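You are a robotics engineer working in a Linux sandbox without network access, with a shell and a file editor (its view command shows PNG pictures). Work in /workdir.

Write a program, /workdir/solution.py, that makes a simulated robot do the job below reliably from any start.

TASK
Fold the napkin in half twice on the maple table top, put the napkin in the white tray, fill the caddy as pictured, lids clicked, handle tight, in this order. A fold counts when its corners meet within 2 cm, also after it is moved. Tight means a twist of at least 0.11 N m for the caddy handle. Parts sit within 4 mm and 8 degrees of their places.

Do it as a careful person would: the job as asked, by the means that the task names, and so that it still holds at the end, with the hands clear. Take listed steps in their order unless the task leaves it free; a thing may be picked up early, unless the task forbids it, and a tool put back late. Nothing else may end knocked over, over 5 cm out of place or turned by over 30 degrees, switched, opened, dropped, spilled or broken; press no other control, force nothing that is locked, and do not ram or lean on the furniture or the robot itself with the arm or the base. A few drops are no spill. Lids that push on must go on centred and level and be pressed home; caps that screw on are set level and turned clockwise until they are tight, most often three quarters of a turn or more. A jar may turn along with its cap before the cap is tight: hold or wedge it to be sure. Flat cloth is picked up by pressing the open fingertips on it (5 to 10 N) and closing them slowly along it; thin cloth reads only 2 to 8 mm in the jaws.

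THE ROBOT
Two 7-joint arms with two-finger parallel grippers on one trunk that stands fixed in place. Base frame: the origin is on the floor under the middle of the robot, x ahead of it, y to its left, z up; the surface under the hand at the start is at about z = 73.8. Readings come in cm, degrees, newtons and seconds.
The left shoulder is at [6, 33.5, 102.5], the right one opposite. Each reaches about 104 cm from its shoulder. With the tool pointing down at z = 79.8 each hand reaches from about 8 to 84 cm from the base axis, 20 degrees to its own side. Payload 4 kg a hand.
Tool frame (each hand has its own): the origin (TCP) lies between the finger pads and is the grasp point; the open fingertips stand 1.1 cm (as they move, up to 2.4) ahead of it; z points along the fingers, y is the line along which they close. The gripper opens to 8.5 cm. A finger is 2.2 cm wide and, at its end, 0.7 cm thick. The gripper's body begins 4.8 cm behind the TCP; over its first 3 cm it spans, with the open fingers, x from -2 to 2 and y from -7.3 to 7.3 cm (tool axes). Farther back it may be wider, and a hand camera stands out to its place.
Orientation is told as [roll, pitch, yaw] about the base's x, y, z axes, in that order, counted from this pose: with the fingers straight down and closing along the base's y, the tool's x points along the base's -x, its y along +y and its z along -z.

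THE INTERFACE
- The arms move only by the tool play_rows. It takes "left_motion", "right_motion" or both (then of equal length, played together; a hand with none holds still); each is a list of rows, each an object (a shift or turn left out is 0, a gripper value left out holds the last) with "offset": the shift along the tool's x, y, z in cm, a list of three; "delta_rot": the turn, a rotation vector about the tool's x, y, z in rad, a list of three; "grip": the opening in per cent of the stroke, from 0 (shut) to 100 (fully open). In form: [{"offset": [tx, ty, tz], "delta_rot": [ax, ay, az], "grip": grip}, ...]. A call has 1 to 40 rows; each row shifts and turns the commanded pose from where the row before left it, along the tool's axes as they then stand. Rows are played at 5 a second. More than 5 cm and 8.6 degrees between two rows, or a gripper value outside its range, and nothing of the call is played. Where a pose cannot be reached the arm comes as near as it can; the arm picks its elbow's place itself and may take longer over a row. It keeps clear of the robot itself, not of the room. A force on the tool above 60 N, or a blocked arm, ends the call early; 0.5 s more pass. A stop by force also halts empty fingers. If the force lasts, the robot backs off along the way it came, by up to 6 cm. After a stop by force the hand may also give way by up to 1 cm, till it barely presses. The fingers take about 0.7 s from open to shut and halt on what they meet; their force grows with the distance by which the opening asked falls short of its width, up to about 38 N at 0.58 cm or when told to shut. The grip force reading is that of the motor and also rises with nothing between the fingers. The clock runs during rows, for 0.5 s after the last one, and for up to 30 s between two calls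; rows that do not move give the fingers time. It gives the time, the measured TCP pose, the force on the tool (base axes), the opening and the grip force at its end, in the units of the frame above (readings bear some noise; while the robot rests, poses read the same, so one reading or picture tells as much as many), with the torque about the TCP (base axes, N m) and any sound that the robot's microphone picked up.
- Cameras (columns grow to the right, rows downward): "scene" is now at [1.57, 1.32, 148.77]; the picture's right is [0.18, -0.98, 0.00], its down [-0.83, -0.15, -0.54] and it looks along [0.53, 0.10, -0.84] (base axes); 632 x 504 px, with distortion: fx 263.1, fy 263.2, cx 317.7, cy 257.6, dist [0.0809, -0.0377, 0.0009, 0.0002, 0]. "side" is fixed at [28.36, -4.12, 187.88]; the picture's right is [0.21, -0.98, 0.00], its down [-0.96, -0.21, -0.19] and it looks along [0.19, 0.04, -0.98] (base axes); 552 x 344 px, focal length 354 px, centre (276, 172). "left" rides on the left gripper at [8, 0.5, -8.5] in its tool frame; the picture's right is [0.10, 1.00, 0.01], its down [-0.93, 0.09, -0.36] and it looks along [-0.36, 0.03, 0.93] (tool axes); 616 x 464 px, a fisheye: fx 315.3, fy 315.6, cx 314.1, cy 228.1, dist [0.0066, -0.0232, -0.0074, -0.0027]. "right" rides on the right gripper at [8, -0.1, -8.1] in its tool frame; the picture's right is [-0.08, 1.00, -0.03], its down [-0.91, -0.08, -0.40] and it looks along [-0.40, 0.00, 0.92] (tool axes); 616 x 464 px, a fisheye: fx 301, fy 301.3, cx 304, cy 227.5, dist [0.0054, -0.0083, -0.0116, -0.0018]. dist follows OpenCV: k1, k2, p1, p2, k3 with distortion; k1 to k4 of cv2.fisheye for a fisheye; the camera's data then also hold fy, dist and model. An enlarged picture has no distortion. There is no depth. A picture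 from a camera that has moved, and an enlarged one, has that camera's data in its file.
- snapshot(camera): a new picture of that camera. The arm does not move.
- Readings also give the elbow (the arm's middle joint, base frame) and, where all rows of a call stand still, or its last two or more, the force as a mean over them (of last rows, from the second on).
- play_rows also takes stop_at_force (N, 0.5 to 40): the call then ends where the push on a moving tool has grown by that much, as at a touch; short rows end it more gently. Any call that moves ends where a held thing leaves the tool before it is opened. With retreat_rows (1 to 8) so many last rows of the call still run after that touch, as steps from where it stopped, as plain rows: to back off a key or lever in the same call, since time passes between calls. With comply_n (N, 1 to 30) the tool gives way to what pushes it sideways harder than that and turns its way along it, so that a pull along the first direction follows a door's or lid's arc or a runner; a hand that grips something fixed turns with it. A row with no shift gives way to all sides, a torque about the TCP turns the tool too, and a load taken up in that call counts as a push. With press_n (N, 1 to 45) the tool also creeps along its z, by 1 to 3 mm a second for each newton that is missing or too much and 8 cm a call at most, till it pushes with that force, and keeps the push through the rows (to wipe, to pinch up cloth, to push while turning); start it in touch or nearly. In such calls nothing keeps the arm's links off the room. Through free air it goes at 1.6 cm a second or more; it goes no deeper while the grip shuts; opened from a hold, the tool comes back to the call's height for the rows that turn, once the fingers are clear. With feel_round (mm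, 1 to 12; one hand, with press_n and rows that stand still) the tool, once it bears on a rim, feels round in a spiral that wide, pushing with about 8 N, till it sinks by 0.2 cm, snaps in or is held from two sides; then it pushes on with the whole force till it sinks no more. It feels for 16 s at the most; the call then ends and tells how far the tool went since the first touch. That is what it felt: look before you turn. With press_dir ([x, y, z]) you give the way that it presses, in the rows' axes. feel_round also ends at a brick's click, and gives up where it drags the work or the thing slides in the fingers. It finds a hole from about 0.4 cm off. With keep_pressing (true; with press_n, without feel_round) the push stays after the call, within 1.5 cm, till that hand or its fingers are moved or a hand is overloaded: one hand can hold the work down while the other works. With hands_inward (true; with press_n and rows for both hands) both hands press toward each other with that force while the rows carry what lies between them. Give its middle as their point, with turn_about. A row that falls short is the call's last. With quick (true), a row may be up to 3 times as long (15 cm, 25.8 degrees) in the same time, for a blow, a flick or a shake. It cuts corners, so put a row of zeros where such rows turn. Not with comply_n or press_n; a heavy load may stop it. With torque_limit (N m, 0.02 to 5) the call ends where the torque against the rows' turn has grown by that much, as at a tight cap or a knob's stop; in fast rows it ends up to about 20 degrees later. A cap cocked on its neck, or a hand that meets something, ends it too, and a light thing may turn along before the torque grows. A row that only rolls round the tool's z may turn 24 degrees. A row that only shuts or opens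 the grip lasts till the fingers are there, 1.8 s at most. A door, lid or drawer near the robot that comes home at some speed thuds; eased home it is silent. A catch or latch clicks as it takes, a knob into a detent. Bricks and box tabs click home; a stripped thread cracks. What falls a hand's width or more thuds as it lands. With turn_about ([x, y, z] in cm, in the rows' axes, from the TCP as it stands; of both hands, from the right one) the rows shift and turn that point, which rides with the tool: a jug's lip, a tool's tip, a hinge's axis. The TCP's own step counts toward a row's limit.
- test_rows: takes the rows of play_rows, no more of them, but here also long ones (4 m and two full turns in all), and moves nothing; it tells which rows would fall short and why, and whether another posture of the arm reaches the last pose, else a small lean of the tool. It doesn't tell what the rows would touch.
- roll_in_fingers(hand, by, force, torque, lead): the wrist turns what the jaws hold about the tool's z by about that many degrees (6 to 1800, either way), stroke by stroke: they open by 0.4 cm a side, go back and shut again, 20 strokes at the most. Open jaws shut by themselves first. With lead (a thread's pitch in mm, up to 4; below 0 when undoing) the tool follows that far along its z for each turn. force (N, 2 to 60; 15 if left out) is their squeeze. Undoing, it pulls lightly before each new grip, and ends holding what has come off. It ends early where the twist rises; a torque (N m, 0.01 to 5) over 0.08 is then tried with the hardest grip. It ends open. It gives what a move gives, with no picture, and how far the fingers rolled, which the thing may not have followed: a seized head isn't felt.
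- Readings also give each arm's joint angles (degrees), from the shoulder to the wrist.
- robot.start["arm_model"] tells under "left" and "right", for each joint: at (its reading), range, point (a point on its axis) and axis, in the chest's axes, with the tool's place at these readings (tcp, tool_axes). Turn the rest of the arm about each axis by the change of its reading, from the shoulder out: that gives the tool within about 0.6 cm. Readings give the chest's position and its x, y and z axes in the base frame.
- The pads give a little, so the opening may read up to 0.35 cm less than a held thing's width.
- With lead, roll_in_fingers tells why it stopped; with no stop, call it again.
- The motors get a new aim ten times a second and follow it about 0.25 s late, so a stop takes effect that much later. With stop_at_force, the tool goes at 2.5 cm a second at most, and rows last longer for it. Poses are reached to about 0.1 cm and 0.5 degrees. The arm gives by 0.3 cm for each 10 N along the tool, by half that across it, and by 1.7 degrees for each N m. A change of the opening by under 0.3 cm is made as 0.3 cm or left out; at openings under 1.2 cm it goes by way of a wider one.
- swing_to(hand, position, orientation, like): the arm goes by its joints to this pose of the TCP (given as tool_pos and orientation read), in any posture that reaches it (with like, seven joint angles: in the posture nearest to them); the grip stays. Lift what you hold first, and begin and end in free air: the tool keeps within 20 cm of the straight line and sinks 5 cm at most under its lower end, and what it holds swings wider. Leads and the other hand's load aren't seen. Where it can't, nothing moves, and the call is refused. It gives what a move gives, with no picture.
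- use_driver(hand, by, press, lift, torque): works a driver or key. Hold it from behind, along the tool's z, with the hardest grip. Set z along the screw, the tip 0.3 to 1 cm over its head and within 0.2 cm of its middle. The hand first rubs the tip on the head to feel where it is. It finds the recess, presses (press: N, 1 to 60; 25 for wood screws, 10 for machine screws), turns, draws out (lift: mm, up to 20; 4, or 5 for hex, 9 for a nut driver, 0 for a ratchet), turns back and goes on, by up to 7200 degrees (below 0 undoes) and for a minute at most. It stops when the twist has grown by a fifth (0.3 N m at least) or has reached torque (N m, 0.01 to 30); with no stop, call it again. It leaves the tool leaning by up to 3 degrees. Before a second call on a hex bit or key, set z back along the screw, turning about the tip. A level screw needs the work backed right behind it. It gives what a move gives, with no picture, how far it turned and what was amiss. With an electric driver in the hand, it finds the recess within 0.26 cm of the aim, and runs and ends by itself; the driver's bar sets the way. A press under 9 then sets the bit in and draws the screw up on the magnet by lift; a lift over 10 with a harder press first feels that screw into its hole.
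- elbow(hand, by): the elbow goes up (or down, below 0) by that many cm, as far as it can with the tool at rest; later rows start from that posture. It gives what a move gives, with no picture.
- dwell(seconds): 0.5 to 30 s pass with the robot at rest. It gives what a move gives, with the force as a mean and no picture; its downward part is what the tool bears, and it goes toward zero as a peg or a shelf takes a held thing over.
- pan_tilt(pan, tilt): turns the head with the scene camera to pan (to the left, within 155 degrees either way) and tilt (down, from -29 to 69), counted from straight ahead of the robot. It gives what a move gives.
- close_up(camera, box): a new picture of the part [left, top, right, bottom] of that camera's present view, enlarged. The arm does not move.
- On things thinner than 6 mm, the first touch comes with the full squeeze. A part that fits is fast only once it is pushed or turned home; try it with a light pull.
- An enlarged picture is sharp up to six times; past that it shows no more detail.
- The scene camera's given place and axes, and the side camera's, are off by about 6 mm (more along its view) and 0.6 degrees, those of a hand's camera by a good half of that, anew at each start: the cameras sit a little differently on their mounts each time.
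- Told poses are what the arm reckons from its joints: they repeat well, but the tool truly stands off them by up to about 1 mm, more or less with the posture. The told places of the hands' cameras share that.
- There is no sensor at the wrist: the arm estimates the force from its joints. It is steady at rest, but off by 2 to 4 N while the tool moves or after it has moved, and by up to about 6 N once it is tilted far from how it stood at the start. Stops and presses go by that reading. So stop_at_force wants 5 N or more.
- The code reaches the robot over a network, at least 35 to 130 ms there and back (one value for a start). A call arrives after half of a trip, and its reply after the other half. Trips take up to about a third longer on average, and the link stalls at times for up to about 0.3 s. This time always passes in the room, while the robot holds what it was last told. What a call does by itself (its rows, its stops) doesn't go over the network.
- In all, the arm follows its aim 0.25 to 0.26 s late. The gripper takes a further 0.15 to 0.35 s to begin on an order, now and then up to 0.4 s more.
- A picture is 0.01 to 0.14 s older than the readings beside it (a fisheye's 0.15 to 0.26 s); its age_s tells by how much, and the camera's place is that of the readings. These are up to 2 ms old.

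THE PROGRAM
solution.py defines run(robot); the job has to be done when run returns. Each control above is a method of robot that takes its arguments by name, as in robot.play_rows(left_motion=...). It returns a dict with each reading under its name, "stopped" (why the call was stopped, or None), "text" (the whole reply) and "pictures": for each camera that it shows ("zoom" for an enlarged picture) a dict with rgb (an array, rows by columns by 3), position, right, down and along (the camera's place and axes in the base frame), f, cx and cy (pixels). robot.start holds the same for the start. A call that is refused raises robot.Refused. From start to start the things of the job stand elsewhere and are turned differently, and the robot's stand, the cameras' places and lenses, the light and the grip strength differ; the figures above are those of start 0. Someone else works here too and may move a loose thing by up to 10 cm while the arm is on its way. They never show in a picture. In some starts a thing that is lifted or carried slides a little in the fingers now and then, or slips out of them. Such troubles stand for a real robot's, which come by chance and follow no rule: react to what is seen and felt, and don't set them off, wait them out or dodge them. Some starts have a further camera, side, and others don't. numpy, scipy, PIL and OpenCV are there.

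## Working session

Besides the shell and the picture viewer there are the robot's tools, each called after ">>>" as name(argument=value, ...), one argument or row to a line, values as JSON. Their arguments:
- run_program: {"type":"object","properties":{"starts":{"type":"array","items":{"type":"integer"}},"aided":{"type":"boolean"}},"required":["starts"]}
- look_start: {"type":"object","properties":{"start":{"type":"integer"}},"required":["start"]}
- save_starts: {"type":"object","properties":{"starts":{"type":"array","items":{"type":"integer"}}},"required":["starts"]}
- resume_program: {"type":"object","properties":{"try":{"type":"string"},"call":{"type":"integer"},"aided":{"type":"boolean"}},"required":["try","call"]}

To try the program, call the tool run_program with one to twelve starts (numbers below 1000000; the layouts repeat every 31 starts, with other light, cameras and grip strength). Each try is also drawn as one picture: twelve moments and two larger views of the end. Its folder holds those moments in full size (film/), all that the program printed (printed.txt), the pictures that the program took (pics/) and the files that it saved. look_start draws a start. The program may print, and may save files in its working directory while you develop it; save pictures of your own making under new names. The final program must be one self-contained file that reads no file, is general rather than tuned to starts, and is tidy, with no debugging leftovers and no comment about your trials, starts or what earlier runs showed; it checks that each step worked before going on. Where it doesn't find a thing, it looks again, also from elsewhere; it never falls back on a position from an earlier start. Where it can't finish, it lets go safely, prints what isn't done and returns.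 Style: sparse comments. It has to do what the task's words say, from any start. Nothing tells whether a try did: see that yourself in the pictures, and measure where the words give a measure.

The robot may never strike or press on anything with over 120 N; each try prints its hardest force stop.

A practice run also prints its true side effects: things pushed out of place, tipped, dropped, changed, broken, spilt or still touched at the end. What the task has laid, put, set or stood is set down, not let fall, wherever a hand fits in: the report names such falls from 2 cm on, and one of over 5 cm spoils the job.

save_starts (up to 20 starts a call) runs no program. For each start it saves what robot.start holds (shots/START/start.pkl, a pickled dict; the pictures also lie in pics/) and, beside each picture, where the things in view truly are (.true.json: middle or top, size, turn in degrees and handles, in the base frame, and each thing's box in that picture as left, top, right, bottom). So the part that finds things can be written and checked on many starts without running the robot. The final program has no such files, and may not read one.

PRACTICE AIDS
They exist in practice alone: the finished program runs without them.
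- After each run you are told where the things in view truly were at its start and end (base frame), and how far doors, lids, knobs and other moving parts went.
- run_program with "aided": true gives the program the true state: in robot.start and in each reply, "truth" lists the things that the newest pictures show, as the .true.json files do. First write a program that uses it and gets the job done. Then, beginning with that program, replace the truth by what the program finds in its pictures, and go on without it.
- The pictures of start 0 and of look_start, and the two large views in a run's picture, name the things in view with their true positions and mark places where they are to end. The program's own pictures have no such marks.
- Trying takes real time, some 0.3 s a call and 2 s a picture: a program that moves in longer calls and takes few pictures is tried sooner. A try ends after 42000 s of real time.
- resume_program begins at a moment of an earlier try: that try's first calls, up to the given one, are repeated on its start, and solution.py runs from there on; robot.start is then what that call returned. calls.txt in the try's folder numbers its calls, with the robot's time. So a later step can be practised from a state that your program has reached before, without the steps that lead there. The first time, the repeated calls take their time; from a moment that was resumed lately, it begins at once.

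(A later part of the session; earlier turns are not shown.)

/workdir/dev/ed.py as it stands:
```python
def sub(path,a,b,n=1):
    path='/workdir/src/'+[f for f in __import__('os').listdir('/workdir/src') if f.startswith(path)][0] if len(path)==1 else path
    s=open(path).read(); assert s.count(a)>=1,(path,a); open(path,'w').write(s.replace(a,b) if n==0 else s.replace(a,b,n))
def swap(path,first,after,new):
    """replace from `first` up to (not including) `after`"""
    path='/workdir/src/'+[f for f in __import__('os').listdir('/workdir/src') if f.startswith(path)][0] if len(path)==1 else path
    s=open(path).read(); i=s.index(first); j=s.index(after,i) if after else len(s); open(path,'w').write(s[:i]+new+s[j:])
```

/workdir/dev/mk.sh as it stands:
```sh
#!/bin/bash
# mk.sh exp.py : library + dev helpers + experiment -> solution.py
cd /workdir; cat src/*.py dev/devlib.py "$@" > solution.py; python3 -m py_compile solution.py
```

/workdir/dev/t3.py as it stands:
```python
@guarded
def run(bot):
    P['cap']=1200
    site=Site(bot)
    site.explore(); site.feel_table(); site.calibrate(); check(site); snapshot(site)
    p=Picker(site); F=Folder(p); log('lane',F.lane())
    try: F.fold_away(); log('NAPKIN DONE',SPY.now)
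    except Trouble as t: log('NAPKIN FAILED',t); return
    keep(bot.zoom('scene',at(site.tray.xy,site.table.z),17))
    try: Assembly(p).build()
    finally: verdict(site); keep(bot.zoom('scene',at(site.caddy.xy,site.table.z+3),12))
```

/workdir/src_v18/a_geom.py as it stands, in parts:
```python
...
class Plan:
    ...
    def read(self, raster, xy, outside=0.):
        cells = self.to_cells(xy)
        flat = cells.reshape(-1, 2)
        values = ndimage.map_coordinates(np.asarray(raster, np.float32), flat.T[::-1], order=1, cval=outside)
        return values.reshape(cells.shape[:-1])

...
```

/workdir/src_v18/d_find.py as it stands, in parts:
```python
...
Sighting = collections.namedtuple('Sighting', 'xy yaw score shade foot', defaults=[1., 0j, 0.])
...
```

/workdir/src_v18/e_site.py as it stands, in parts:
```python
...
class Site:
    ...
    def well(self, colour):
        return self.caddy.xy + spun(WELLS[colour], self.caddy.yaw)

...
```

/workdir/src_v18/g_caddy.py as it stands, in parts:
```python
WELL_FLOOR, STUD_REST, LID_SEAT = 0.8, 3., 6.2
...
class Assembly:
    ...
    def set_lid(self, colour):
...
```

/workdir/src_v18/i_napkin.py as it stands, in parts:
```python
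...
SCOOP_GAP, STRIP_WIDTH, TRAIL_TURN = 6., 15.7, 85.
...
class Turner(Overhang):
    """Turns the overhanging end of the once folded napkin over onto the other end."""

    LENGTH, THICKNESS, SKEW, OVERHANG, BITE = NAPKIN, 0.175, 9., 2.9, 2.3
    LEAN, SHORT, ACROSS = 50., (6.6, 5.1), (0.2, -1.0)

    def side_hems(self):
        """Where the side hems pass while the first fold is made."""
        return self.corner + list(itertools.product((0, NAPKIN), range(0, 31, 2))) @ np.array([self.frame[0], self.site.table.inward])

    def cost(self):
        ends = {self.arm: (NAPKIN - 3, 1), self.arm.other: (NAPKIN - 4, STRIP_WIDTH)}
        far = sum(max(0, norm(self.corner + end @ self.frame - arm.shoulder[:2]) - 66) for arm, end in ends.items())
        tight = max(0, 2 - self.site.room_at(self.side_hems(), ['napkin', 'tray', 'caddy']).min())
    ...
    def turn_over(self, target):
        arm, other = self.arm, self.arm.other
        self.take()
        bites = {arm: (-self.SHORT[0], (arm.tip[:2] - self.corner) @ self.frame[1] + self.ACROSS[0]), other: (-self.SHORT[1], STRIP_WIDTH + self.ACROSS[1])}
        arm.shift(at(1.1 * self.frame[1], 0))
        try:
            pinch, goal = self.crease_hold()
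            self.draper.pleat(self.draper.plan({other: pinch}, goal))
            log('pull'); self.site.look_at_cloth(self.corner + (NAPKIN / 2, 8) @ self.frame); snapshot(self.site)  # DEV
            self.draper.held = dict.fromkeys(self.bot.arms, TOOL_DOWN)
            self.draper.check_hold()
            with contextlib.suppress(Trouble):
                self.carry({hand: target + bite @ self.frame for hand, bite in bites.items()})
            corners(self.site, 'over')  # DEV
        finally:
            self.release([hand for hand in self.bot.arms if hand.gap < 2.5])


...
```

View /workdir/pics/m.png

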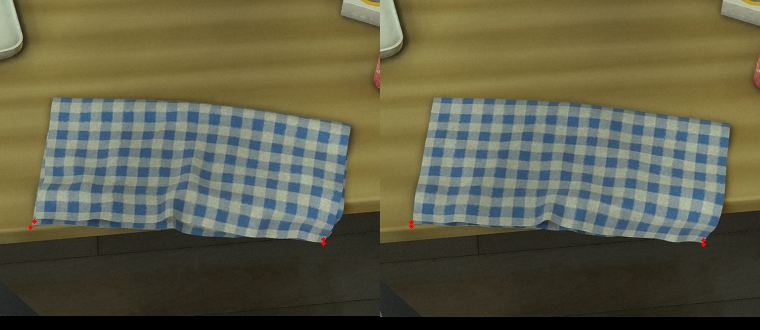

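```bash
cd /workdir && sed -n 138,214p src/b_robot.py; sed -n 176,373p src/e_site.py
```

```text
class Bot:
    """The robot's controls with its latest readings."""

    def __init__(self, robot):
        self.robot = robot
        self.state = dict(robot.start)
        self.left, self.right = self.arms = [Arm(self, n, robot.start['arm_model'][n]) for n in ('left', 'right')]
        self.views = {name: View(p) for name, p in robot.start['pictures'].items()}
        self.mounts = {a.name: (a.axes.T @ (self.views[a.name].eye - a.pos), self.views[a.name].axes @ a.axes)
                       for a in self.arms}
        self.errors = {camera: np.zeros(6) for camera in self.views}
        self.whites = {camera: 0j for camera in self.views}
        self.wood = 0j
        self.clicks = 0

    def call(self, control, **arguments):
        try:
            reply = getattr(self.robot, control)(**arguments)
        except self.robot.Refused as refusal:
            raise Trouble(f'the robot refused a move: {refusal}') from refusal
        self.state.update(reply)
        self.clicks += bool(re.search(r'heard.*(snap|click)', reply.get('text') or ''))
        return reply

    def play(self, motions, **options):
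        """Play rows of one or both arms; gives why they were stopped, or None."""
        count = max(len(rows) for rows in motions.values())
        for first in range(0, count, 40):
            parts = {f'{arm.name}_motion': (rows + [{}] * (count - len(rows)))[first:first + 40]
                     for arm, rows in motions.items()}
            stopped = self.call('play_rows', **parts, **options)['stopped']
            if stopped:
                return stopped
        return None

    def move_both(self, goals, speed=4.5, gap=None, **options):
        n = max(len(arm.path(*goal, speed=speed)) for arm, goal in goals.items())
        return self.play({arm: arm.rows(arm.path(*goal, rows=n), gap) for arm, goal in goals.items()}, **options)

    def wait(self, seconds):
        self.call('dwell', seconds=seconds)

    def look(self, camera):
        self.views[camera] = View(self.call('snapshot', camera=camera)['pictures'][camera])
        return self.corrected(camera, self.views[camera])

    def corrected(self, camera, view):
        view = view.remounted(self.errors[camera], self.lens(camera).axes)
        view.white, view.wood = self.whites[camera], self.wood
        return view

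    def lens(self, camera):
        """The camera's present geometry as told, without taking a picture."""
        view = copy.copy(self.views[camera])
        if camera in self.mounts:
            arm = getattr(self, camera)
            view.eye, view.axes = arm.pos + arm.axes @ self.mounts[camera][0], self.mounts[camera][1] @ arm.axes.T
        return view

    def enlarge(self, camera, middle, share):
        size = self.views[camera].size
        half = size * share / 2
        middle = np.clip(middle, half, size - half)
        box = [int(round(v)) for v in (*(middle - half), *(middle + half))]
        return self.corrected(camera, View(self.call('close_up', camera=camera, box=box)['pictures']['zoom']))

    def zoom(self, camera, point, radius):
        lens = self.lens(camera)
        offset = np.asarray(point) - lens.eye
        depth = norm(offset) if camera in self.mounts else (offset @ lens.axes[2]) ** 2 / norm(offset)
        share = np.clip(2 * lens.focal[0] * np.arctan(radius / depth) / lens.size[1], 1 / 6, 0.9)
        return self.enlarge(camera, lens.project(point), share)

    def panorama(self):
        whole, share = self.look('scene'), 0.27
        middles = np.array(list(itertools.product((-1.5, -0.5, 0.5, 1.5), (0.5, -0.5)))) * 0.88 * share * whole.size
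        return stitch(whole, [self.enlarge('scene', whole.centre + middle, share) for middle in middles])
    def explore(self):
        """Find the table, the caddy, the tray and the napkin, turning the head where they are not in view."""
        straight = self.ahead
        for pan in (0, -30, 30, -60, 60):
            self.ahead = straight + pan
            self.park()
            self.bot.call('pan_tilt', pan=self.ahead, tilt=53)
            self.scene = view = self.bot.panorama()
            self.bot.whites['scene'] = view.white = white_of(view.rgb)
            self.table = Table(view, self.level(0))
            self.bot.wood = view.wood = self.table.wood
            if self.take_stock() and self.cloth.area > SMALLEST_HEAP:
                self.arm = self.arm or min(self.bot.arms, key=lambda arm: norm(self.caddy.xy - arm.shoulder[:2]) + 8 * arm.side)
                return
        raise Trouble('the caddy, the tray and the napkin are not all to be seen')

    def survey(self):
        self.park()
        self.scene = self.bot.panorama()
        self.take_stock()

    def take_stock(self):
        view, table = self.scene, self.table
        caddy = find_caddy(view, table.spot(28, 35), 42, self.level(CADDY_HEIGHT), table.in_view) or self.caddy
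        tray = find_tray(view, table.spot(28, 70), 48, self.level(TRAY_HEIGHT), table.in_view) or self.tray
        if not (caddy and tray):
            return False
        self.caddy, self.tray = caddy, tray
        known, self.parts = self.parts, {}
        for name, part in known.items():
            seen = name[0] not in FINDERS and part.score > 0.5 and self.sight(view, name, part.xy, 2., part.foot)
            if seen:
                self.parts[name] = part._replace(xy=seen.xy)
        self.add_sightings(view, table.spot(28, table.local(caddy.xy)[1] + 10), 42)
        self.cloth = Cloth(self, view, table.spot(24, table.local(tray.xy)[1] - 18), 44)
        self.heap = self.cloth.posts()
        return True

    def look_at_tray(self):
        view = self.bot.zoom('scene', at(self.tray.xy, self.table.z), 26)
        tray = find_tray(view, self.tray.xy, 28, self.level(TRAY_HEIGHT), self.table.in_view)
        if tray and tray.score > 0.62:
            self.tray = tray

    def look_at_cloth(self, middle, radius=22):
        self.cloth = Cloth(self, self.bot.zoom('scene', at(middle, self.table.z), radius), middle, radius + 8)
        self.heap = self.cloth.posts()
        if self.cloth.area < 20:
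            raise Trouble('the napkin is not to be seen')

    def sight(self, view, name, middle, radius, foot=0., allowed=None):
        """Where a picture shows this part round about a place, or None."""
        (kind, colour), allowed = name, allowed or within(middle, radius)
        z = self.level(foot + KINDS[kind].mark)
        if name == HANDLE:
            seen = find_upright_handle(view, middle, radius, z)
        elif kind == 'lying shaker':
            seen = find_lying_shaker(view, middle, radius, z, allowed, colour)
        elif KINDS[kind].length:
            seen = find_lying(view, middle, radius, z, allowed, LID_PROFILE if colour in HUES else HANDLE_PROFILE, colour)
        else:
            found = FINDERS[kind.split()[-1]](view, middle, radius + 4, z, allowed)
            seen = next((part for part in found if hue_gap(part.shade, colour) < 40), None)
        return seen and seen._replace(foot=foot)

    def state_of(self, name):
        """The name under which a part is known, whichever way up it is, or None."""
        return next((other for other in (*self.parts, *self.fitted)
                     if other[1] == name[1] and other[0].split()[-1] == name[0].split()[-1]), None)

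    def add_sightings(self, view, middle, half):
        """Note the parts in a picture that are not yet known."""
        for kind, find in FINDERS.items():
            seen = by_colour(find(view, middle, half, self.level(KINDS[kind].mark), self.unclaimed))
            self.parts.update({(kind, colour): part for colour, part in seen.items() if not self.state_of((kind, colour))})
        self.add_fallen(view, HANDLE, middle, half)

    def add_fallen(self, view, name, middle, half):
        """Look for a missing part on its side, also on top of the caddy."""
        if self.state_of(name):
            return
        lying = (f'lying {name[0].split()[-1]}', name[1])
        seen = [(lying, self.sight(view, lying, middle, half, 0., self.off_tray))]
        if name[1] in HUES or self.stood_at is not None:
            seen.append((lying, self.sight(view, lying, self.caddy.xy, CADDY_HALF, CADDY_HEIGHT, self.on_caddy)))
        if name[1] not in HUES and self.stood_at is not None:
            seen.append((HANDLE, self.sight(view, HANDLE, self.stood_at, 12)))
        name, part = max(seen, key=lambda pair: pair[1].score if pair[1] else 0)
        if part:
            self.parts[name] = part

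    def unclaimed(self, view, xy, z):
        """Which places on a level are in view and do not show a thing that is known already."""
        free = self.table.in_view(view, xy, z)
        claims = [(self.caddy.xy, CADDY_HALF, CADDY_HEIGHT), (self.tray.xy, TRAY_HALF, TRAY_HEIGHT)]
        claims += [(part.xy, 1.7, height) for name, part in self.parts.items() if name != LYING_HANDLE
                   for height in np.arange(KINDS[name[0]].height, 0, -1.4)]
        claims += [(self.well(name[1]), 1.7, height) for name, top in self.fitted.items() if name != HANDLE
                   for height in (top, top - 2)]
        for middle, radius, height in claims:
            seen_at = view.eye[:2] + (middle - view.eye[:2]) * (view.eye[2] - z) / (view.eye[2] - self.level(height))
            free &= np.linalg.norm(xy - seen_at, axis=-1) > radius
        return free & (self.table.local(xy)[..., 1] < self.table.local(self.tray.xy)[1] + 5)

    def unrefuted(self, xy):
        return np.all([np.linalg.norm(xy - spot, axis=-1) > 2.5 for spot in self.refuted], axis=0)

    def off_tray(self, view, xy, z):
        """A strip of wood between the tray and the napkin can look like the handle."""
        return self.unclaimed(view, xy, z) & ~self.in_tray(xy, 4.) & self.unrefuted(xy)

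    def on_caddy(self, view, xy, z):
        return within(self.caddy.xy, CADDY_HALF + 1)(view, xy, z) & self.unrefuted(xy)

    def bareness(self, spots, radius):
        """The share of bare wood round each spot."""
        photo = Photo(self.scene, self.caddy.xy, 45, self.table.z, 0.25)
        return photo.read(photo.mean(np.abs(photo.tint - self.table.wood) < 0.16, radius), spots)

    def feel_table(self):
        """Find the table's height by touching a bare spot beside the caddy."""
        arm, table = self.arm, self.table
        spots = Plan(self.caddy.xy, 30, 1.5).xy
        bare = self.bareness(spots, 4.5)
        room = np.minimum(self.room_at(spots), table.local(spots).min(2))
        worth = (60 * bare + 3 * np.minimum(room, 7) - 0.1 * np.linalg.norm(spots - table.spot(16, 36), axis=2)
                 - np.maximum(0, np.abs(np.linalg.norm(spots - arm.shoulder[:2], axis=2) - 50) - 16))
        spot = spots[np.unravel_index(worth.argmax(), worth.shape)]
        _, pos, R = self.stance(arm, at(spot, table.z), tip_reach(0), *tilted(range(0, 360, 15), [0]), 0)
        self.travel(arm, pos + 9 * UP, R, 0)
        arm.move(pos + 4 * UP, R)
        if not arm.move(pos - 4 * UP, R, speed=0.4, stop_at_force=6):
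            raise Trouble('the table top was not felt')
        table.z = arm.tip[2]
        arm.shift(5 * UP)

    def landmarks(self, view):
        """Where a picture shows the rings and the round parts."""
        marks, top = {}, self.level(CADDY_HEIGHT)
        caddy = find_caddy(view, self.caddy.xy, 12, top, within(self.caddy.xy, 3))
        for colour in WELLS if caddy else ():
            xy, _, share = snap(view, RING, caddy.xy + spun(WELLS[colour], caddy.yaw), 0, top, 0.2, turns=False)
            marks['ring', colour] = at(xy, top), share
        for name, part in self.parts.items():
            top = self.level(KINDS[name[0]].mark)
            if name[0] in FINDERS and view.sees(at(part.xy, top), 40):
                for seen in FINDERS[name[0]](view, part.xy, 6, top, within(part.xy, 2.5))[:1]:
                    marks[name] = at(seen.xy, top), seen.score
        return {name: view.project(point) for name, (point, share) in marks.items() if share > 0.7}

    def calibrate(self):
        """Look at the caddy from several sides and find how the cameras truly sit on their mounts."""
        arm, bot = self.arm, self.bot
        crowd = np.mean([self.caddy.xy] + [part.xy for part in self.parts.values()], axis=0)
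        shots = [(0, self.scene, self.landmarks(self.scene))]
        for roll, height, share in ((-100, 20, 0.6), (-40, 11, 0.), (20, 22, 1.), (100, 13, 0.2)):
            point = at(self.caddy.xy + share * (crowd - self.caddy.xy), self.level(height))
            outward = arm.bearing(point)
            yaws, tilts = np.meshgrid(outward + 180 + roll + np.array([-15, 0, 15]), np.arange(0, 31, 5))
            _, pos, R = self.stance(arm, point, 0, yaws.ravel(), np.outer(tilts, way(outward)), STROKE)
            self.travel(arm, pos, R, STROKE)
            view = bot.look(arm.name)
            if len(shots) == 1:
                bot.whites[arm.name] = view.white = self.cast_of(view)
            shots.append((1, view, self.landmarks(view)))
        errors = adjust_mounts(shots, self.caddy, self.parts, self.table.z)
        bot.errors['scene'], bot.errors[arm.name] = errors
        self.scene = self.scene.remounted(errors[0], self.scene.axes)
        self.table = Table(self.scene, self.table.z)
        self.take_stock()

    def cast_of(self, view):
        """A camera's colour cast, from how it shows the bare wood."""
        photo = Photo(self.scene, view.eye, 14, self.table.z, 0.5)
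        rgb = view.sample(photo.points(self.table.z))
        shades = tint(rgb[(np.abs(photo.tint - self.table.wood) < 0.1) & (rgb.max(2) < 250) & (rgb.max(2) > 70)])
        return np.median(shades.real) + 1j * np.median(shades.imag) - self.table.wood if len(shades) else 0j


def adjust_mounts(shots, caddy, parts, table):
    """The mounting errors of the head's and the hand's camera that make all pictures agree."""
    names = [name for name in parts if name[0] in FINDERS]

    def misses(guess):
        places = {('ring', colour): at(guess[12:14] + spun(well, guess[14]), table + CADDY_HEIGHT)
                  for colour, well in WELLS.items()}
        places.update({name: at(xy, table + KINDS[name[0]].mark) for name, xy in zip(names, guess[15:].reshape(-1, 2))})
        result = [guess[:12] / np.repeat([0.7, 0.6, 0.4, 0.35], 3)]
        for camera, view, marks in shots:
            view = view.remounted(guess[6 * camera:6 * camera + 6], view.axes)
            result += [(view.project(places[name]) - pixel) / 0.6 for name, pixel in marks.items()]
        return np.concatenate(result)

    guess = np.concatenate([np.zeros(12), caddy.xy, [caddy.yaw]] + [parts[name].xy for name in names])
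    for loss in ('soft_l1', 'cauchy'):
        guess = optimize.least_squares(misses, guess, loss=loss, f_scale=2.5).x
    log('calib', guess[:12], 'rms', np.sqrt(np.mean(misses(guess)[12:] ** 2)) * 0.6, [len(s[2]) for s in shots])  # DEV
    return guess[:6], guess[6:12]
```

```bash
cd /workdir && cat src/f_parts.py
```

```text
ALL_ROUND = range(0, 360, 10)
TILTS = range(-40, 41, 5)

Grasp = collections.namedtuple('Grasp', 'width gap tips back')
GRASPS = {'shaker': Grasp(3.6, 5.2, 3., 1.3), 'lying shaker': Grasp(3.6, 5.2, 0.5, 1.3),
          'handle': Grasp(2.75, 4.6, 6.3, 1.6), 'lying handle': Grasp(1.4, 3.2, 0.3, 1.05),
          'lid': Grasp(3.9, 5.2, 0.2, 0.6), 'lying lid': Grasp(3.9, 5.4, 0.7, 1.2),
          'upturned lid': Grasp(3.9, 5.2, 0.2, 0.6)}


def title(name):
    return f'{name[1]} {name[0].split()[-1]}'


class Picker:
    """Picks up, rights and sets down the small parts."""

    def __init__(self, site):
        self.site, self.bot, self.arm = site, site.bot, site.arm
        self.name = self.offset = self.grip_axes = self.grip_yaw = None

    def grips(self, name, part, tilts=TILTS, skip=(), facing=0.):
        """For each tilt, the best way to hold a part from above."""
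        grasp, lying = GRASPS[name[0]], bool(KINDS[name[0]].length)
        if lying:
            yaws, leans = tilted(part.yaw + facing + np.repeat([0, -20, 20], 3), tilts)
            leans += (way(yaws + 90) * np.resize([0, -14, 14], len(yaws))).T
        else:
            yaws, leans = tilted(ALL_ROUND, tilts)
        rise = np.abs(tool(yaws, leans)[:, 2]) @ [1.1, grasp.gap / 2, grasp.back]
        points = at(part.xy, self.site.level(part.foot + grasp.tips)) + np.outer(rise, UP)
        stances = self.site.stances(self.arm, points, tip_reach(grasp.width) - grasp.back, yaws, leans, grasp.gap,
                                    (name, *skip))
        askew = np.abs(wrap(yaws - part.yaw, 180)) * lying
        stances = [stance._replace(cost=stance.cost + more) for stance, more in zip(stances, askew)]
        each = len(stances) // len(tilts)
        return [min(stances[i:i + each], key=lambda stance: stance.cost) for i in range(0, len(stances), each)]

    def chooser(self, name, goal, skip=()):
        """Chooses the grip that suits both the part's place and its goal."""
        lying = bool(KINDS[name[0]].length)

        def choose(part):
            pairs = [pair for facing in (0, 180)[:1 + lying]
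                     for pair in zip(self.grips(name, part, facing=facing), self.grips(name, goal, TILTS, skip, facing))]
            return min(pairs, key=lambda pair: pair[0].cost + (0.3 if lying else 1) * pair[1].cost)[0]
        return choose

    def hover(self, stance, gap=None, height=7.):
        """Go above a pose, higher where something is in the way, and take a picture."""
        site, arm, R = self.site, self.arm, stance.axes
        carried = ([self.name], self.load()) if self.name else ()
        for more in np.arange(0, 8, 1.5):
            pos = arm.within_reach(stance.pos + (height + more) * UP, R)
            if site.clearance(pos[None], R[None], gap or arm.gap, *carried) > 0.8:
                break
        site.travel(arm, pos, R, gap, *carried)
        return self.bot.look(arm.name)

    def approach(self, name, choose):
        """Hover over a part and find it in the hand's picture; search for it and right it where need be."""
        site = self.site
        for _ in range(7):
            state = site.state_of(name) or self.search(name)
            if state != name:
                self.tip_over(state)
                continue
            view = self.hover(choose(site.parts[name]), GRASPS[name[0]].gap)
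            known = site.parts.pop(name)
            seen = site.sight(view, name, known.xy, 2.5, known.foot)
            if not seen:
                site.refuted += [known.xy] * bool(KINDS[name[0]].length and known.score < 1)
            elif name[0] == 'lid' and is_hollow(view, seen.xy, site.level(LID_HEIGHT)):
                site.parts['upturned lid', name[1]] = seen
            else:
                return seen._replace(yaw=known.yaw + wrap(seen.yaw - known.yaw, 180) * bool(KINDS[name[0]].length))
        raise Trouble(f'the {title(name)} is not where it was seen')

    def take(self, name, choose):
        """Grip a part in the way that choose gives for it."""
        self.site.parts[name] = self.approach(name, choose)
        self.grasp(name, choose)

    def grasp(self, name, choose):
        site, arm, grasp, seen = self.site, self.arm, GRASPS[name[0]], self.site.parts[name]
        _, pos, R = choose(seen)
        if angle_between(R, arm.axes) > 12:
            self.hover(Stance(0, pos, R))
        arm.move(pos + 4.5 * UP, R)
        if arm.move(pos, R, speed=0.5, settle=1, stop_at_force=8) and arm.pos[2] > pos[2] + 0.3:
            arm.shift(6 * UP)
            raise Trouble(f'the fingers met something on their way to the {title(name)}')
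        arm.grip(0)
        if abs(arm.gap - grasp.width + 0.1) > 0.4:
            self.let_go(max(grasp.gap, arm.gap + 0.6))
            raise Trouble(f'the fingers missed the {title(name)}')
        if name[0] in FINDERS:
            seen = site.sight(self.bot.look(arm.name), name, seen.xy, 1., seen.foot) or seen
        self.offset = arm.axes.T @ (at(seen.xy, site.level(seen.foot + KINDS[name[0]].mark)) - arm.pos) * [1, 0, 1]
        self.name, self.grip_axes = name, arm.axes
        self.grip_yaw = seen.yaw + wrap(heading(arm.axes[:, 1]) + 90 - seen.yaw, 180)
        del site.parts[name]

    def load(self):
        """The held part as balls in the tool frame."""
        kind = KINDS[self.name[0]]
        if kind.length:
            spots = [at(post, 0) for post in part_posts(self.name, Sighting(np.zeros(2), self.grip_yaw))]
        else:
            spots = [-UP * (kind.height - 1.2), -UP * 0.2]
        return [(*(self.offset + self.grip_axes.T @ spot), kind.radius + 0.2) for spot in spots]

    def placings(self, mark, spins=ALL_ROUND, skip=(), tip=np.eye(3)):
        """Ways to bring the held part's mark to a point, turned about the upright by each spin."""
        yaws, leans = yaw_and_lean(np.array([turn(UP, spin) @ tip @ self.grip_axes for spin in spins]))
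        return self.site.stances(self.arm, mark - tool(yaws, leans) @ self.offset, 0, yaws, leans,
                                 GRASPS[self.name[0]].width + 1, (self.name, *skip))

    def is_holding(self):
        return bool(self.name) and abs(self.arm.gap - GRASPS[self.name[0]].width + 0.1) < 0.6

    def check_hold(self):
        if not self.is_holding():
            raise Trouble(f'the {title(self.name)} slipped out of the fingers')

    def has_slid(self, view):
        self.check_hold()
        mark = self.arm.pos + self.arm.axes @ self.offset
        if self.name[0] == 'lid':
            seen = Sighting(*snap(view, lid_outline(view, mark[:2], mark[2]), mark[:2], 0, mark[2], turns=False))
        else:
            seen = self.site.sight(view, self.name, mark[:2], 1.5, mark[2] - self.site.level(KINDS[self.name[0]].mark))
        log('slid', self.name, seen and (self.arm.axes[:2, :2].T @ (seen.xy - mark[:2]), round(seen.score, 2))) if not seen or norm(seen.xy - mark[:2]) > 0.1 else 0  # DEV
        return not seen or seen.score < 0.3 or norm(seen.xy - mark[:2]) > 0.18

    def lower(self, stance, above=1.5, force=6):
        """Come down on a pose until the part bears; gives how high above the pose that was."""
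        is_borne = self.arm.move(stance.pos + above * UP, stance.axes, speed=0.5, settle=1, stop_at_force=10)
        self.check_hold()
        if not is_borne:
            self.arm.move(stance.pos - 0.5 * UP, stance.axes, speed=0.3, stop_at_force=force)
        return self.arm.pos[2] - stance.pos[2]

    def let_go(self, gap=None, rise=6.):
        arm = self.arm
        arm.grip(gap or GRASPS[self.name[0]].width + 1.1)
        arm.move(arm.within_reach(arm.pos + rise * UP, arm.axes), speed=2.5)
        self.name = None

    def set_down(self, xy, yaws):
        name, site, spins = self.name, self.site, np.subtract(yaws, self.grip_yaw)
        stances = self.placings(at(xy, site.level(KINDS[name[0]].mark)), spins)
        best = np.argmin([stance.cost + 0.02 * abs(wrap(spin)) for stance, spin in zip(stances, spins)])
        _, pos, R = stances[best]
        site.travel(self.arm, self.arm.within_reach(pos + 7 * UP, R), R, None, [name], self.load())
        if self.lower(stances[best]) > 1.1 and not self.has_slid(self.bot.look(self.arm.name)):
            raise Trouble(f'something is in the way where the {title(name)} was to go')
        site.parts[name] = Sighting(np.array(xy), yaws[best])
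        self.let_go()

    def move(self, name, xy, yaws):
        self.take(name, self.chooser(name, Sighting(xy, yaws[0])))
        self.set_down(xy, yaws)

    def free_spot(self, name, wanted):
        """The place with the most room among those that wanted rates well, and the ways a part may face there."""
        site, lying = self.site, bool(KINDS[name[0]].length)
        spots = np.array([site.table.spot(depth, side) for depth in range(4, 42) for side in range(4, 60)])
        far = np.linalg.norm(spots - self.arm.shoulder[:2], axis=1)
        handy = 3 * site.bareness(spots, 3.) - 0.1 * np.maximum(0, 33 - far) - 0.6 * np.maximum(0, far - 68)
        options = []
        for yaw in site.table.yaw + np.arange(0, 180 if lying else 1, 30):
            ends = [(spots + (x, y), radius) for x, y, radius, _ in part_posts(name, Sighting(np.zeros(2), yaw))]
            room = np.min([np.minimum(site.room_at(xy, [name]) - radius, site.table.local(xy).min(1) - 3.5)
                           for xy, radius in ends], axis=0)
            worth = np.minimum(room, 3.5) + 8 * np.minimum(room, 1) + np.min([wanted(xy) for xy, _ in ends], 0) + handy
            options.append((worth.max(), spots[worth.argmax()], yaw + np.arange(0, 360, 180 if lying else 10)))
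        return max(options, key=lambda option: option[0])[1:]

    def side_grip(self, name, part):
        """The slanting grip with which a lying part can be tipped onto its foot."""
        point = at(part.xy, self.site.level(max(1.7, KINDS[name[0]].mark)))
        return self.site.stances(self.arm, point, 1.4, *tilted([part.yaw + 180], [-50]), GRASPS[name[0]].gap, [name])[0]

    def stage(self, name):
        """A clear place and direction for a part in which the side grip is easy."""
        site, options = self.site, []
        for depth, side in itertools.product(range(8, 34, 4), range(10, 60, 4)):
            xy = site.table.spot(depth, side)
            room, far = site.room_at(xy, [name]), max(0, norm(xy - self.arm.shoulder[:2]) - 58)
            for turned in range(-75, 76, 25) if room > 4.5 else ():
                part = Sighting(xy, self.arm.bearing(xy) + turned)
                cramp = 20 * max(0, 6 - room) - 2 * min(room, 11) - min(depth, 12)
                options.append((self.side_grip(name, part).cost + cramp + far, part))
        if not options:
            raise Trouble(f'there is no room to right the {title(name)}')
        return min(options, key=lambda option: option[0])[1]

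    def foot_is_ahead(self, name, part):
        """Look at the end that should be the foot; the handle's has the screw hole."""
        site = self.site
        point = at(part.xy + (7 if name == LYING_HANDLE else -6) * way(part.yaw), site.level(8.5))
        view = self.hover(site.stance(self.arm, point, 0, *tilted([part.yaw + 180], range(-20, 21, 5)), 6.), 6., 0)
        seen = site.sight(view, name, part.xy, 2.5)
        if not seen:
            raise Trouble(f'the {title(name)} is not where it was laid')
        if name == LYING_HANDLE:
            return has_hole(view, at(seen.xy + HANDLE_LENGTH / 2 * way(part.yaw), site.level(HANDLE_RADIUS)))
        return abs(wrap(seen.yaw - part.yaw)) < 90

    def lay_ready(self, name):
        site, stage = self.site, self.stage(name)
        for _ in range(3):
            self.move(name, stage.xy, [stage.yaw] if KINDS[name[0]].length else ALL_ROUND)
            site.parts[name] = stage
            if name[0].endswith('lid') or self.foot_is_ahead(name, stage):
                return
            site.parts[name] = stage._replace(yaw=stage.yaw + 180)
        raise Trouble(f'the foot of the {title(name)} is not to be seen')

    def tip_over(self, name, is_ready=False):
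        """Give a part a quarter turn toward the way it should stand."""
        site, arm, kind = self.site, self.arm, KINDS[name[0]]
        if not kind.tipped:
            raise Trouble(f'the {title(name)} does not lie as it seemed to')
        if not is_ready:
            self.lay_ready(name)
        (self.grasp if is_ready else self.take)(name, functools.partial(self.side_grip, name))
        xy = (arm.pos + arm.axes @ self.offset)[:2]
        upward = turn(at(way(self.grip_yaw + 90), 0), 90)
        spins = ALL_ROUND if kind.length else [0]
        stances = self.placings(at(xy, site.level(kind.length / 2 or kind.radius)), spins, tip=upward)
        stance = stances[np.argmin([stance.cost + 0.05 * abs(wrap(spin)) for stance, spin in zip(stances, spins)])]
        if arm.shift(4.5 * UP, speed=2) or arm.move(stance.pos + 2 * UP, stance.axes):
            raise Trouble(f'the {title(name)} slipped while it was tipped')
        self.lower(stance, force=5)
        arm.grip(max(4., GRASPS[name[0]].gap))
        self.name, tipped = None, (kind.tipped, name[1])
        arm.move(arm.within_reach(arm.pos - 5 * arm.axes[:, 2] + 2 * UP, arm.axes), speed=1.5)
        site.parts[tipped] = Sighting(xy, self.grip_yaw)
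        if tipped == HANDLE:
            site.stood_at = xy
        if KINDS[kind.tipped].tipped:
            self.tip_over(tipped, True)

    def search(self, name):
        """Look for a part with the head's camera, then with the hand's from several places."""
        site = self.site
        site.survey()
        site.add_fallen(site.scene, name, site.table.spot(28, 31), 33)
        for depth, side in ((26, 14), (10, 18), (30, 38), (12, 44)):
            if site.state_of(name):
                break
            point = at(site.table.spot(depth, side), site.level(24))
            view = self.hover(site.stance(self.arm, point, 0, *tilted(ALL_ROUND, TILTS), STROKE), STROKE, 0)
            site.add_sightings(view, point[:2], 22)
            site.add_fallen(view, name, point[:2], 22)
        if not site.state_of(name):
            site.refuted = []
            raise Trouble(f'the {title(name)} is not to be found')
        return site.state_of(name)

    def recover(self):
        """After a mishap: set down close by what is still held, and take stock again."""
        arm = self.arm
        for _ in range(2):
            self.bot.wait(0.5)
            if not self.name or arm.gap < 0.8:
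                break
            here = arm.pos[:2]
            with contextlib.suppress(Trouble):
                self.set_down(*self.free_spot(self.name, lambda spots: -0.3 * np.abs(np.linalg.norm(spots - here, axis=1) - 8)))
        if self.name and arm.gap > 0.8:
            arm.move(at(arm.pos, self.site.level(2.)), speed=0.4, stop_at_force=6)
            self.let_go(arm.gap + 1.1)
        self.name = None
        self.site.survey()

    def persist(self, step, *arguments, tries=6):
        for attempt in range(tries):
            try:
                if attempt:
                    self.recover()
                return step(*arguments)
            except Trouble as trouble:
                if attempt == tries - 1:
                    raise
                print(f'{trouble}; trying again')
```

```bash
cd /workdir && cat src/g_caddy.py; sed -n 1,20p src/a_geom.py
```

```text
WELL_FLOOR, STUD_REST, LID_SEAT = 0.8, 3., 6.2
THREAD_PITCH, FREE_TURNS = 0.1, 5.2


class Assembly:
    """Builds the caddy: the handle, then the shakers, then their lids."""

    def __init__(self, picker):
        self.picker, self.site, self.bot, self.arm = picker, picker.site, picker.bot, picker.arm
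        self.home = self.site.caddy

    def relocate_caddy(self, view):
        site = self.site
        top = site.level(CADDY_HEIGHT)
        caddy = (find_caddy(view, site.caddy.xy, 12, top, within(site.caddy.xy, 2))
                 or find_caddy(view, site.caddy.xy, 22, top, site.table.in_view))
        if not caddy:
            raise Trouble('the caddy is not in view')
        moved = norm(caddy.xy - site.caddy.xy) + abs(wrap(caddy.yaw - site.caddy.yaw)) / 12
        site.caddy = caddy
        return moved

    def bring(self, goal, skip):
        """Carry the held part over its goal in the caddy, look at both and give the pose that seats it."""
        picker = self.picker
        for _ in range(3):
            stances = picker.placings(goal(), skip=skip)
            best = int(np.argmin([stance.cost for stance in stances]))
            aside = stances[best]._replace(pos=stances[best].pos - 3 * at(unit(stances[best].axes[:2, 0]), 0))
            view = picker.hover(aside, height=7.5)
            if picker.has_slid(view):
                raise Trouble(f'the {title(picker.name)} slid in the fingers')
            if self.relocate_caddy(view) < 1.5:
                return view, lambda mark: picker.placings(mark, [ALL_ROUND[best]], skip)[0]
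        raise Trouble('the caddy keeps moving')

    def feel_in(self, stance):
        self.arm.play([{}] * 5, press_n=8, feel_round=3, press_dir=(self.arm.axes.T @ -UP).tolist())
        self.arm.move(at(self.arm.pos, stance.pos[2] - 0.4), speed=0.3, stop_at_force=6)
        return self.arm.pos[2] - stance.pos[2]

    def mount_handle(self):
        site, picker = self.site, self.picker
        picker.take(HANDLE, lambda part: picker.grips(HANDLE, part, [0])[0])

        def goal():
            return at(site.caddy.xy, site.level(STUD_REST + HANDLE_LENGTH))

        stance = self.bring(goal, ['caddy'])[1](goal())
        if picker.lower(stance, 2.2) > 0.25 and self.feel_in(stance) > 0.25:
            raise Trouble('the handle did not go on the stud')
        picker.name = None
        site.fitted[HANDLE] = CADDY_HEIGHT + HANDLE_LENGTH

    def roll(self, angle, step=23., sink=0., **options):
        count = int(np.ceil(abs(angle) / step)) or 1
        row = {'delta_rot': [0, 0, np.radians(angle) / count], 'offset': [0, 0, sink / count]}
        return self.arm.play([row] * count, **options)

    def wound(self):
        """How far the wrist has rolled clockwise from its middle."""
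        return self.arm.side * self.arm.joints[6]

    def regrip_knob(self, wound=-160.):
        """Open, roll the wrist back, and shut again round the knob where the picture shows the caddy."""
        arm, site = self.arm, self.site
        arm.grip(4.4)
        self.roll(wound - self.wound())
        self.relocate_caddy(self.bot.look(arm.name))
        arm.move(at(site.caddy.xy, site.level(11.2)), tool(yaw_and_lean(arm.axes)[0]))
        arm.grip(0)
        if arm.gap < 2.2:
            self.picker.let_go(4.6)
            raise Trouble('the fingers missed the knob')

    def twist_of(self, angle, step):
        self.roll(angle, step, press_n=6)
        return self.arm.reading('ft_torque')[2]

    def tighten(self):
        """Turn under a light press, which keeps the caddy from turning along; true once the twist is there."""
        twists = [0.]
        while len(twists) < 15 and self.wound() < 105:
            twists.append(self.twist_of(24, 8))
            if twists[-1] > 0.15 and twists[-1] + twists[-2] > 0.36:
                twist = np.mean([self.twist_of(3, 1.5) for _ in range(10)])
                log('twists', np.array(twists), round(twist, 2))  # DEV
                if twist > 0.18:
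                    return True
        return False

    def spin_on(self):
        """Run the handle down its thread in long strokes, as long as the caddy does not turn along."""
        left = 360 * FREE_TURNS
        for _ in range(9):
            before = self.site.caddy.yaw
            self.regrip_knob()
            if left < 20 or abs(wrap(self.site.caddy.yaw - before)) > 15:
                break
            angle = min(left, 155 - self.wound())
            self.arm.play([{'offset': [0, 0, 0.1]}])
            self.roll(angle, sink=THREAD_PITCH * angle / 360)
            left -= angle

    def return_to_knob(self):
        site, picker = self.site, self.picker
        for _ in range(3):
            view = picker.hover(picker.grips(HANDLE, site.caddy._replace(foot=STUD_REST), [0])[0], 4.6)
            if self.relocate_caddy(view) < 0.5:
                break
        if not site.sight(view, HANDLE, site.caddy.xy, 1., STUD_REST - 0.3):
            del site.fitted[HANDLE]
            raise Trouble('the handle is off the stud')
        self.regrip_knob()

    def screw_handle(self):
        if HANDLE in self.site.fitted:
            self.return_to_knob()
        else:
            self.mount_handle()
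            self.home = self.site.caddy
            self.spin_on()
        for _ in range(10):
            if self.tighten():
                return self.set_caddy_back()
            self.regrip_knob()
        self.picker.let_go(4.6)
        raise Trouble('the handle does not get tight')

    def set_caddy_back(self):
        """Where the caddy has turned along, lift it by its handle and set it down as it stood."""
        arm, site, home = self.arm, self.site, self.home
        self.regrip_knob(60.)
        if abs(wrap(site.caddy.yaw - home.yaw)) > 10 or norm(site.caddy.xy - home.xy) > 2:
            pos, R = at(home.xy, arm.pos[2]), turn(UP, home.yaw - site.caddy.yaw) @ arm.axes
            arm.shift(0.5 * UP, speed=0.3)
            arm.move(pos + 0.5 * UP, R, speed=0.6)
            arm.move(pos - 0.3 * UP, R, speed=0.2, stop_at_force=6)
            site.caddy = home
        self.picker.let_go(4.6)

    def seat_shaker(self, colour):
        site, picker, name = self.site, self.picker, ('shaker', colour)
        picker.take(name, picker.chooser(name, Sighting(site.well(colour), 0., foot=WELL_FLOOR)))

        def goal():
            return at(site.well(colour), site.level(WELL_FLOOR + SHAKER_HEIGHT))

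        stance = self.bring(goal, [])[1](goal())
        self.arm.move(at(stance.pos, self.arm.pos[2]), stance.axes)
        if picker.lower(stance, 3.) > 0.4 and self.feel_in(stance) > 0.4:
            raise Trouble(f'the {title(name)} did not go into its well')
        picker.check_hold()
        site.fitted[name] = WELL_FLOOR + SHAKER_HEIGHT
        picker.let_go()

    def set_lid(self, colour):
        site, picker, name, shaker = self.site, self.picker, ('lid', colour), ('shaker', colour)
        picker.take(name, picker.chooser(name, Sighting(site.well(colour), 0., foot=LID_SEAT), [shaker]))
        top = site.level(LID_SEAT + LID_HEIGHT)
        view, seat = self.bring(lambda: at(site.well(colour), top), [shaker])
        seen = site.sight(view, shaker, site.well(colour), 0.6, WELL_FLOOR)
        log('shaker off well', seen and seen.xy - site.well(colour)) if not seen or norm(seen.xy - site.well(colour)) > 0.2 else 0  # DEV
        stance = seat(at(seen.xy if seen else site.well(colour), top))
        self.arm.move(at(stance.pos, self.arm.pos[2]), stance.axes)
        if picker.lower(stance, 2.2, 8) > 0.3 and self.feel_in(stance) > 0.3:
            raise Trouble(f'the {title(name)} does not sit on its shaker')
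        picker.check_hold()
        site.fitted[name] = LID_SEAT + LID_HEIGHT
        picker.let_go(rise=2.6)

    def press_lid(self, colour, heard):
        """Press on the lid with the shut fingertips, harder each time until it clicks, and then home."""
        site, arm = self.site, self.arm
        arm.grip(0)
        R = arm.axes
        pos = at(site.well(colour), site.level(LID_SEAT + LID_HEIGHT)) - tip_reach(0) * R[:, 2]
        pos += R[:, 0] * np.clip(15 * R[2, 0], -1, 1)
        arm.move(pos + 0.4 * UP, R, speed=1.)
        press = functools.partial(arm.play, [{}] * 5, press_dir=(R.T @ -UP).tolist())
        for force in (24, 34, 45):
            press(press_n=force)
            if self.bot.clicks > heard:
                z = arm.pos[2]  # DEV
                press(press_n=max(force, 30))
                log('lid', force, round(z - pos[2], 2), round(arm.pos[2] - pos[2], 2))  # DEV
                break
        arm.move(pos + 6 * UP, R, speed=2.)

    def close_shaker(self, colour):
        heard = self.bot.clicks
        self.set_lid(colour)
        self.press_lid(colour, heard)
        if self.bot.clicks == heard:
            raise Trouble(f'the {colour} lid did not click')

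    def build(self):
        self.picker.persist(self.screw_handle, tries=8)
        for step in (self.seat_shaker, self.close_shaker):
            for colour in sorted(WELLS, key=lambda colour: -norm(self.site.well(colour) - self.arm.shoulder[:2])):
                self.picker.persist(step, colour)
"""Fold the napkin twice, lay it in the tray, then assemble the sprinkle caddy."""
import collections
import contextlib
import copy
import functools
import itertools
import re

import cv2
import numpy as np
from scipy import ndimage, optimize
from scipy.spatial.transform import Rotation

UP = np.array([0., 0., 1.])
TOOL_DOWN = np.diag([-1., 1., -1.])


class Trouble(Exception):
    """A step did not work out."""
```

```bash
cd /workdir && grep -h '^lid' runs/148_*/log.txt | tr '\n' ';' | cut -c1-700; echo; cat > /tmp/e.py <<'E'
exec(open('dev/ed.py').read())
sub('g','''    def set_lid(self, colour):
        site, picker, name, shaker = self.site, self.picker, ('lid', colour), ('shaker', colour)
''','''    def set_lid(self, colour):
        """Set a lid on its shaker; one that lies there without having clicked is set anew."""
        site, picker, name, shaker = self.site, self.picker, ('lid', colour), ('shaker', colour)
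        if site.fitted.pop(name, None):
            site.parts[name] = Sighting(site.well(colour), 0., foot=LID_SEAT)
''')
sub('i','''        bites = {arm: (-self.SHORT[0], (arm.tip[:2] - self.corner) @ self.frame[1] + self.ACROSS[0]), other: (-self.SHORT[1], STRIP_WIDTH + self.ACROSS[1])}
''','''        bites = {arm: np.add(self.CORNER_DROP, (0, (arm.tip[:2] - self.corner) @ self.frame[1])), other: self.CREASE_DROP}
''')
sub('i','''    LEAN, SHORT, ACROSS = 50., (6.6, 5.1), (0.2, -1.0)
''','''    LEAN, CORNER_DROP, CREASE_DROP = 50., (-6.6, 0.2), (-5.1, STRIP_WIDTH - 1)
''')
E
python3 /tmp/e.py; sed -i "s/P\['cap'\]=1200/P['cap']=1500/" dev/t3.py; dev/mk.sh dev/t3.py; grep -v '# DEV$' src/*.py -h | awk 'length>130' | wc -l
```

```text
lid 34 -0.14 -0.14;lid 34 -0.11 -0.09;lid 24 -0.07 -0.14;lid 24 -0.11 -0.12;lid 24 -0.07 -0.09;lid 24 -0.1 -0.1;lid 24 -0.12 -0.14;lid 24 -0.13 -0.14;lid 24 -0.12 -0.12;lid 34 -0.14 -0.15;lid 24 -0.13 -0.13;lid 24 -0.11 -0.12;lid 34 -0.14 -0.15;lid 24 -0.12 -0.13;lid 34 -0.14 -0.14;lid 24 -0.13 -0.14;lid 24 -0.13 -0.14;lid 34 -0.11 -0.11;lid 34 -0.12 -0.13;lid 34 -0.14 -0.14;lid 24 -0.12 -0.13;lid 24 -0.13 -0.15;lid 24 -0.13 -0.13;lid 24 -0.12 -0.13;lid 24 -0.12 -0.15;lid 34 -0.13 -0.12;lid 34 -0.11 -0.13;lid 24 -0.16 -0.17;lid 24 -0.1 -0.12;lid 24 -0.06 -0.04;lid 34 -0.1 -0.1;lid 34 -0.12 -0.12;

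12
```

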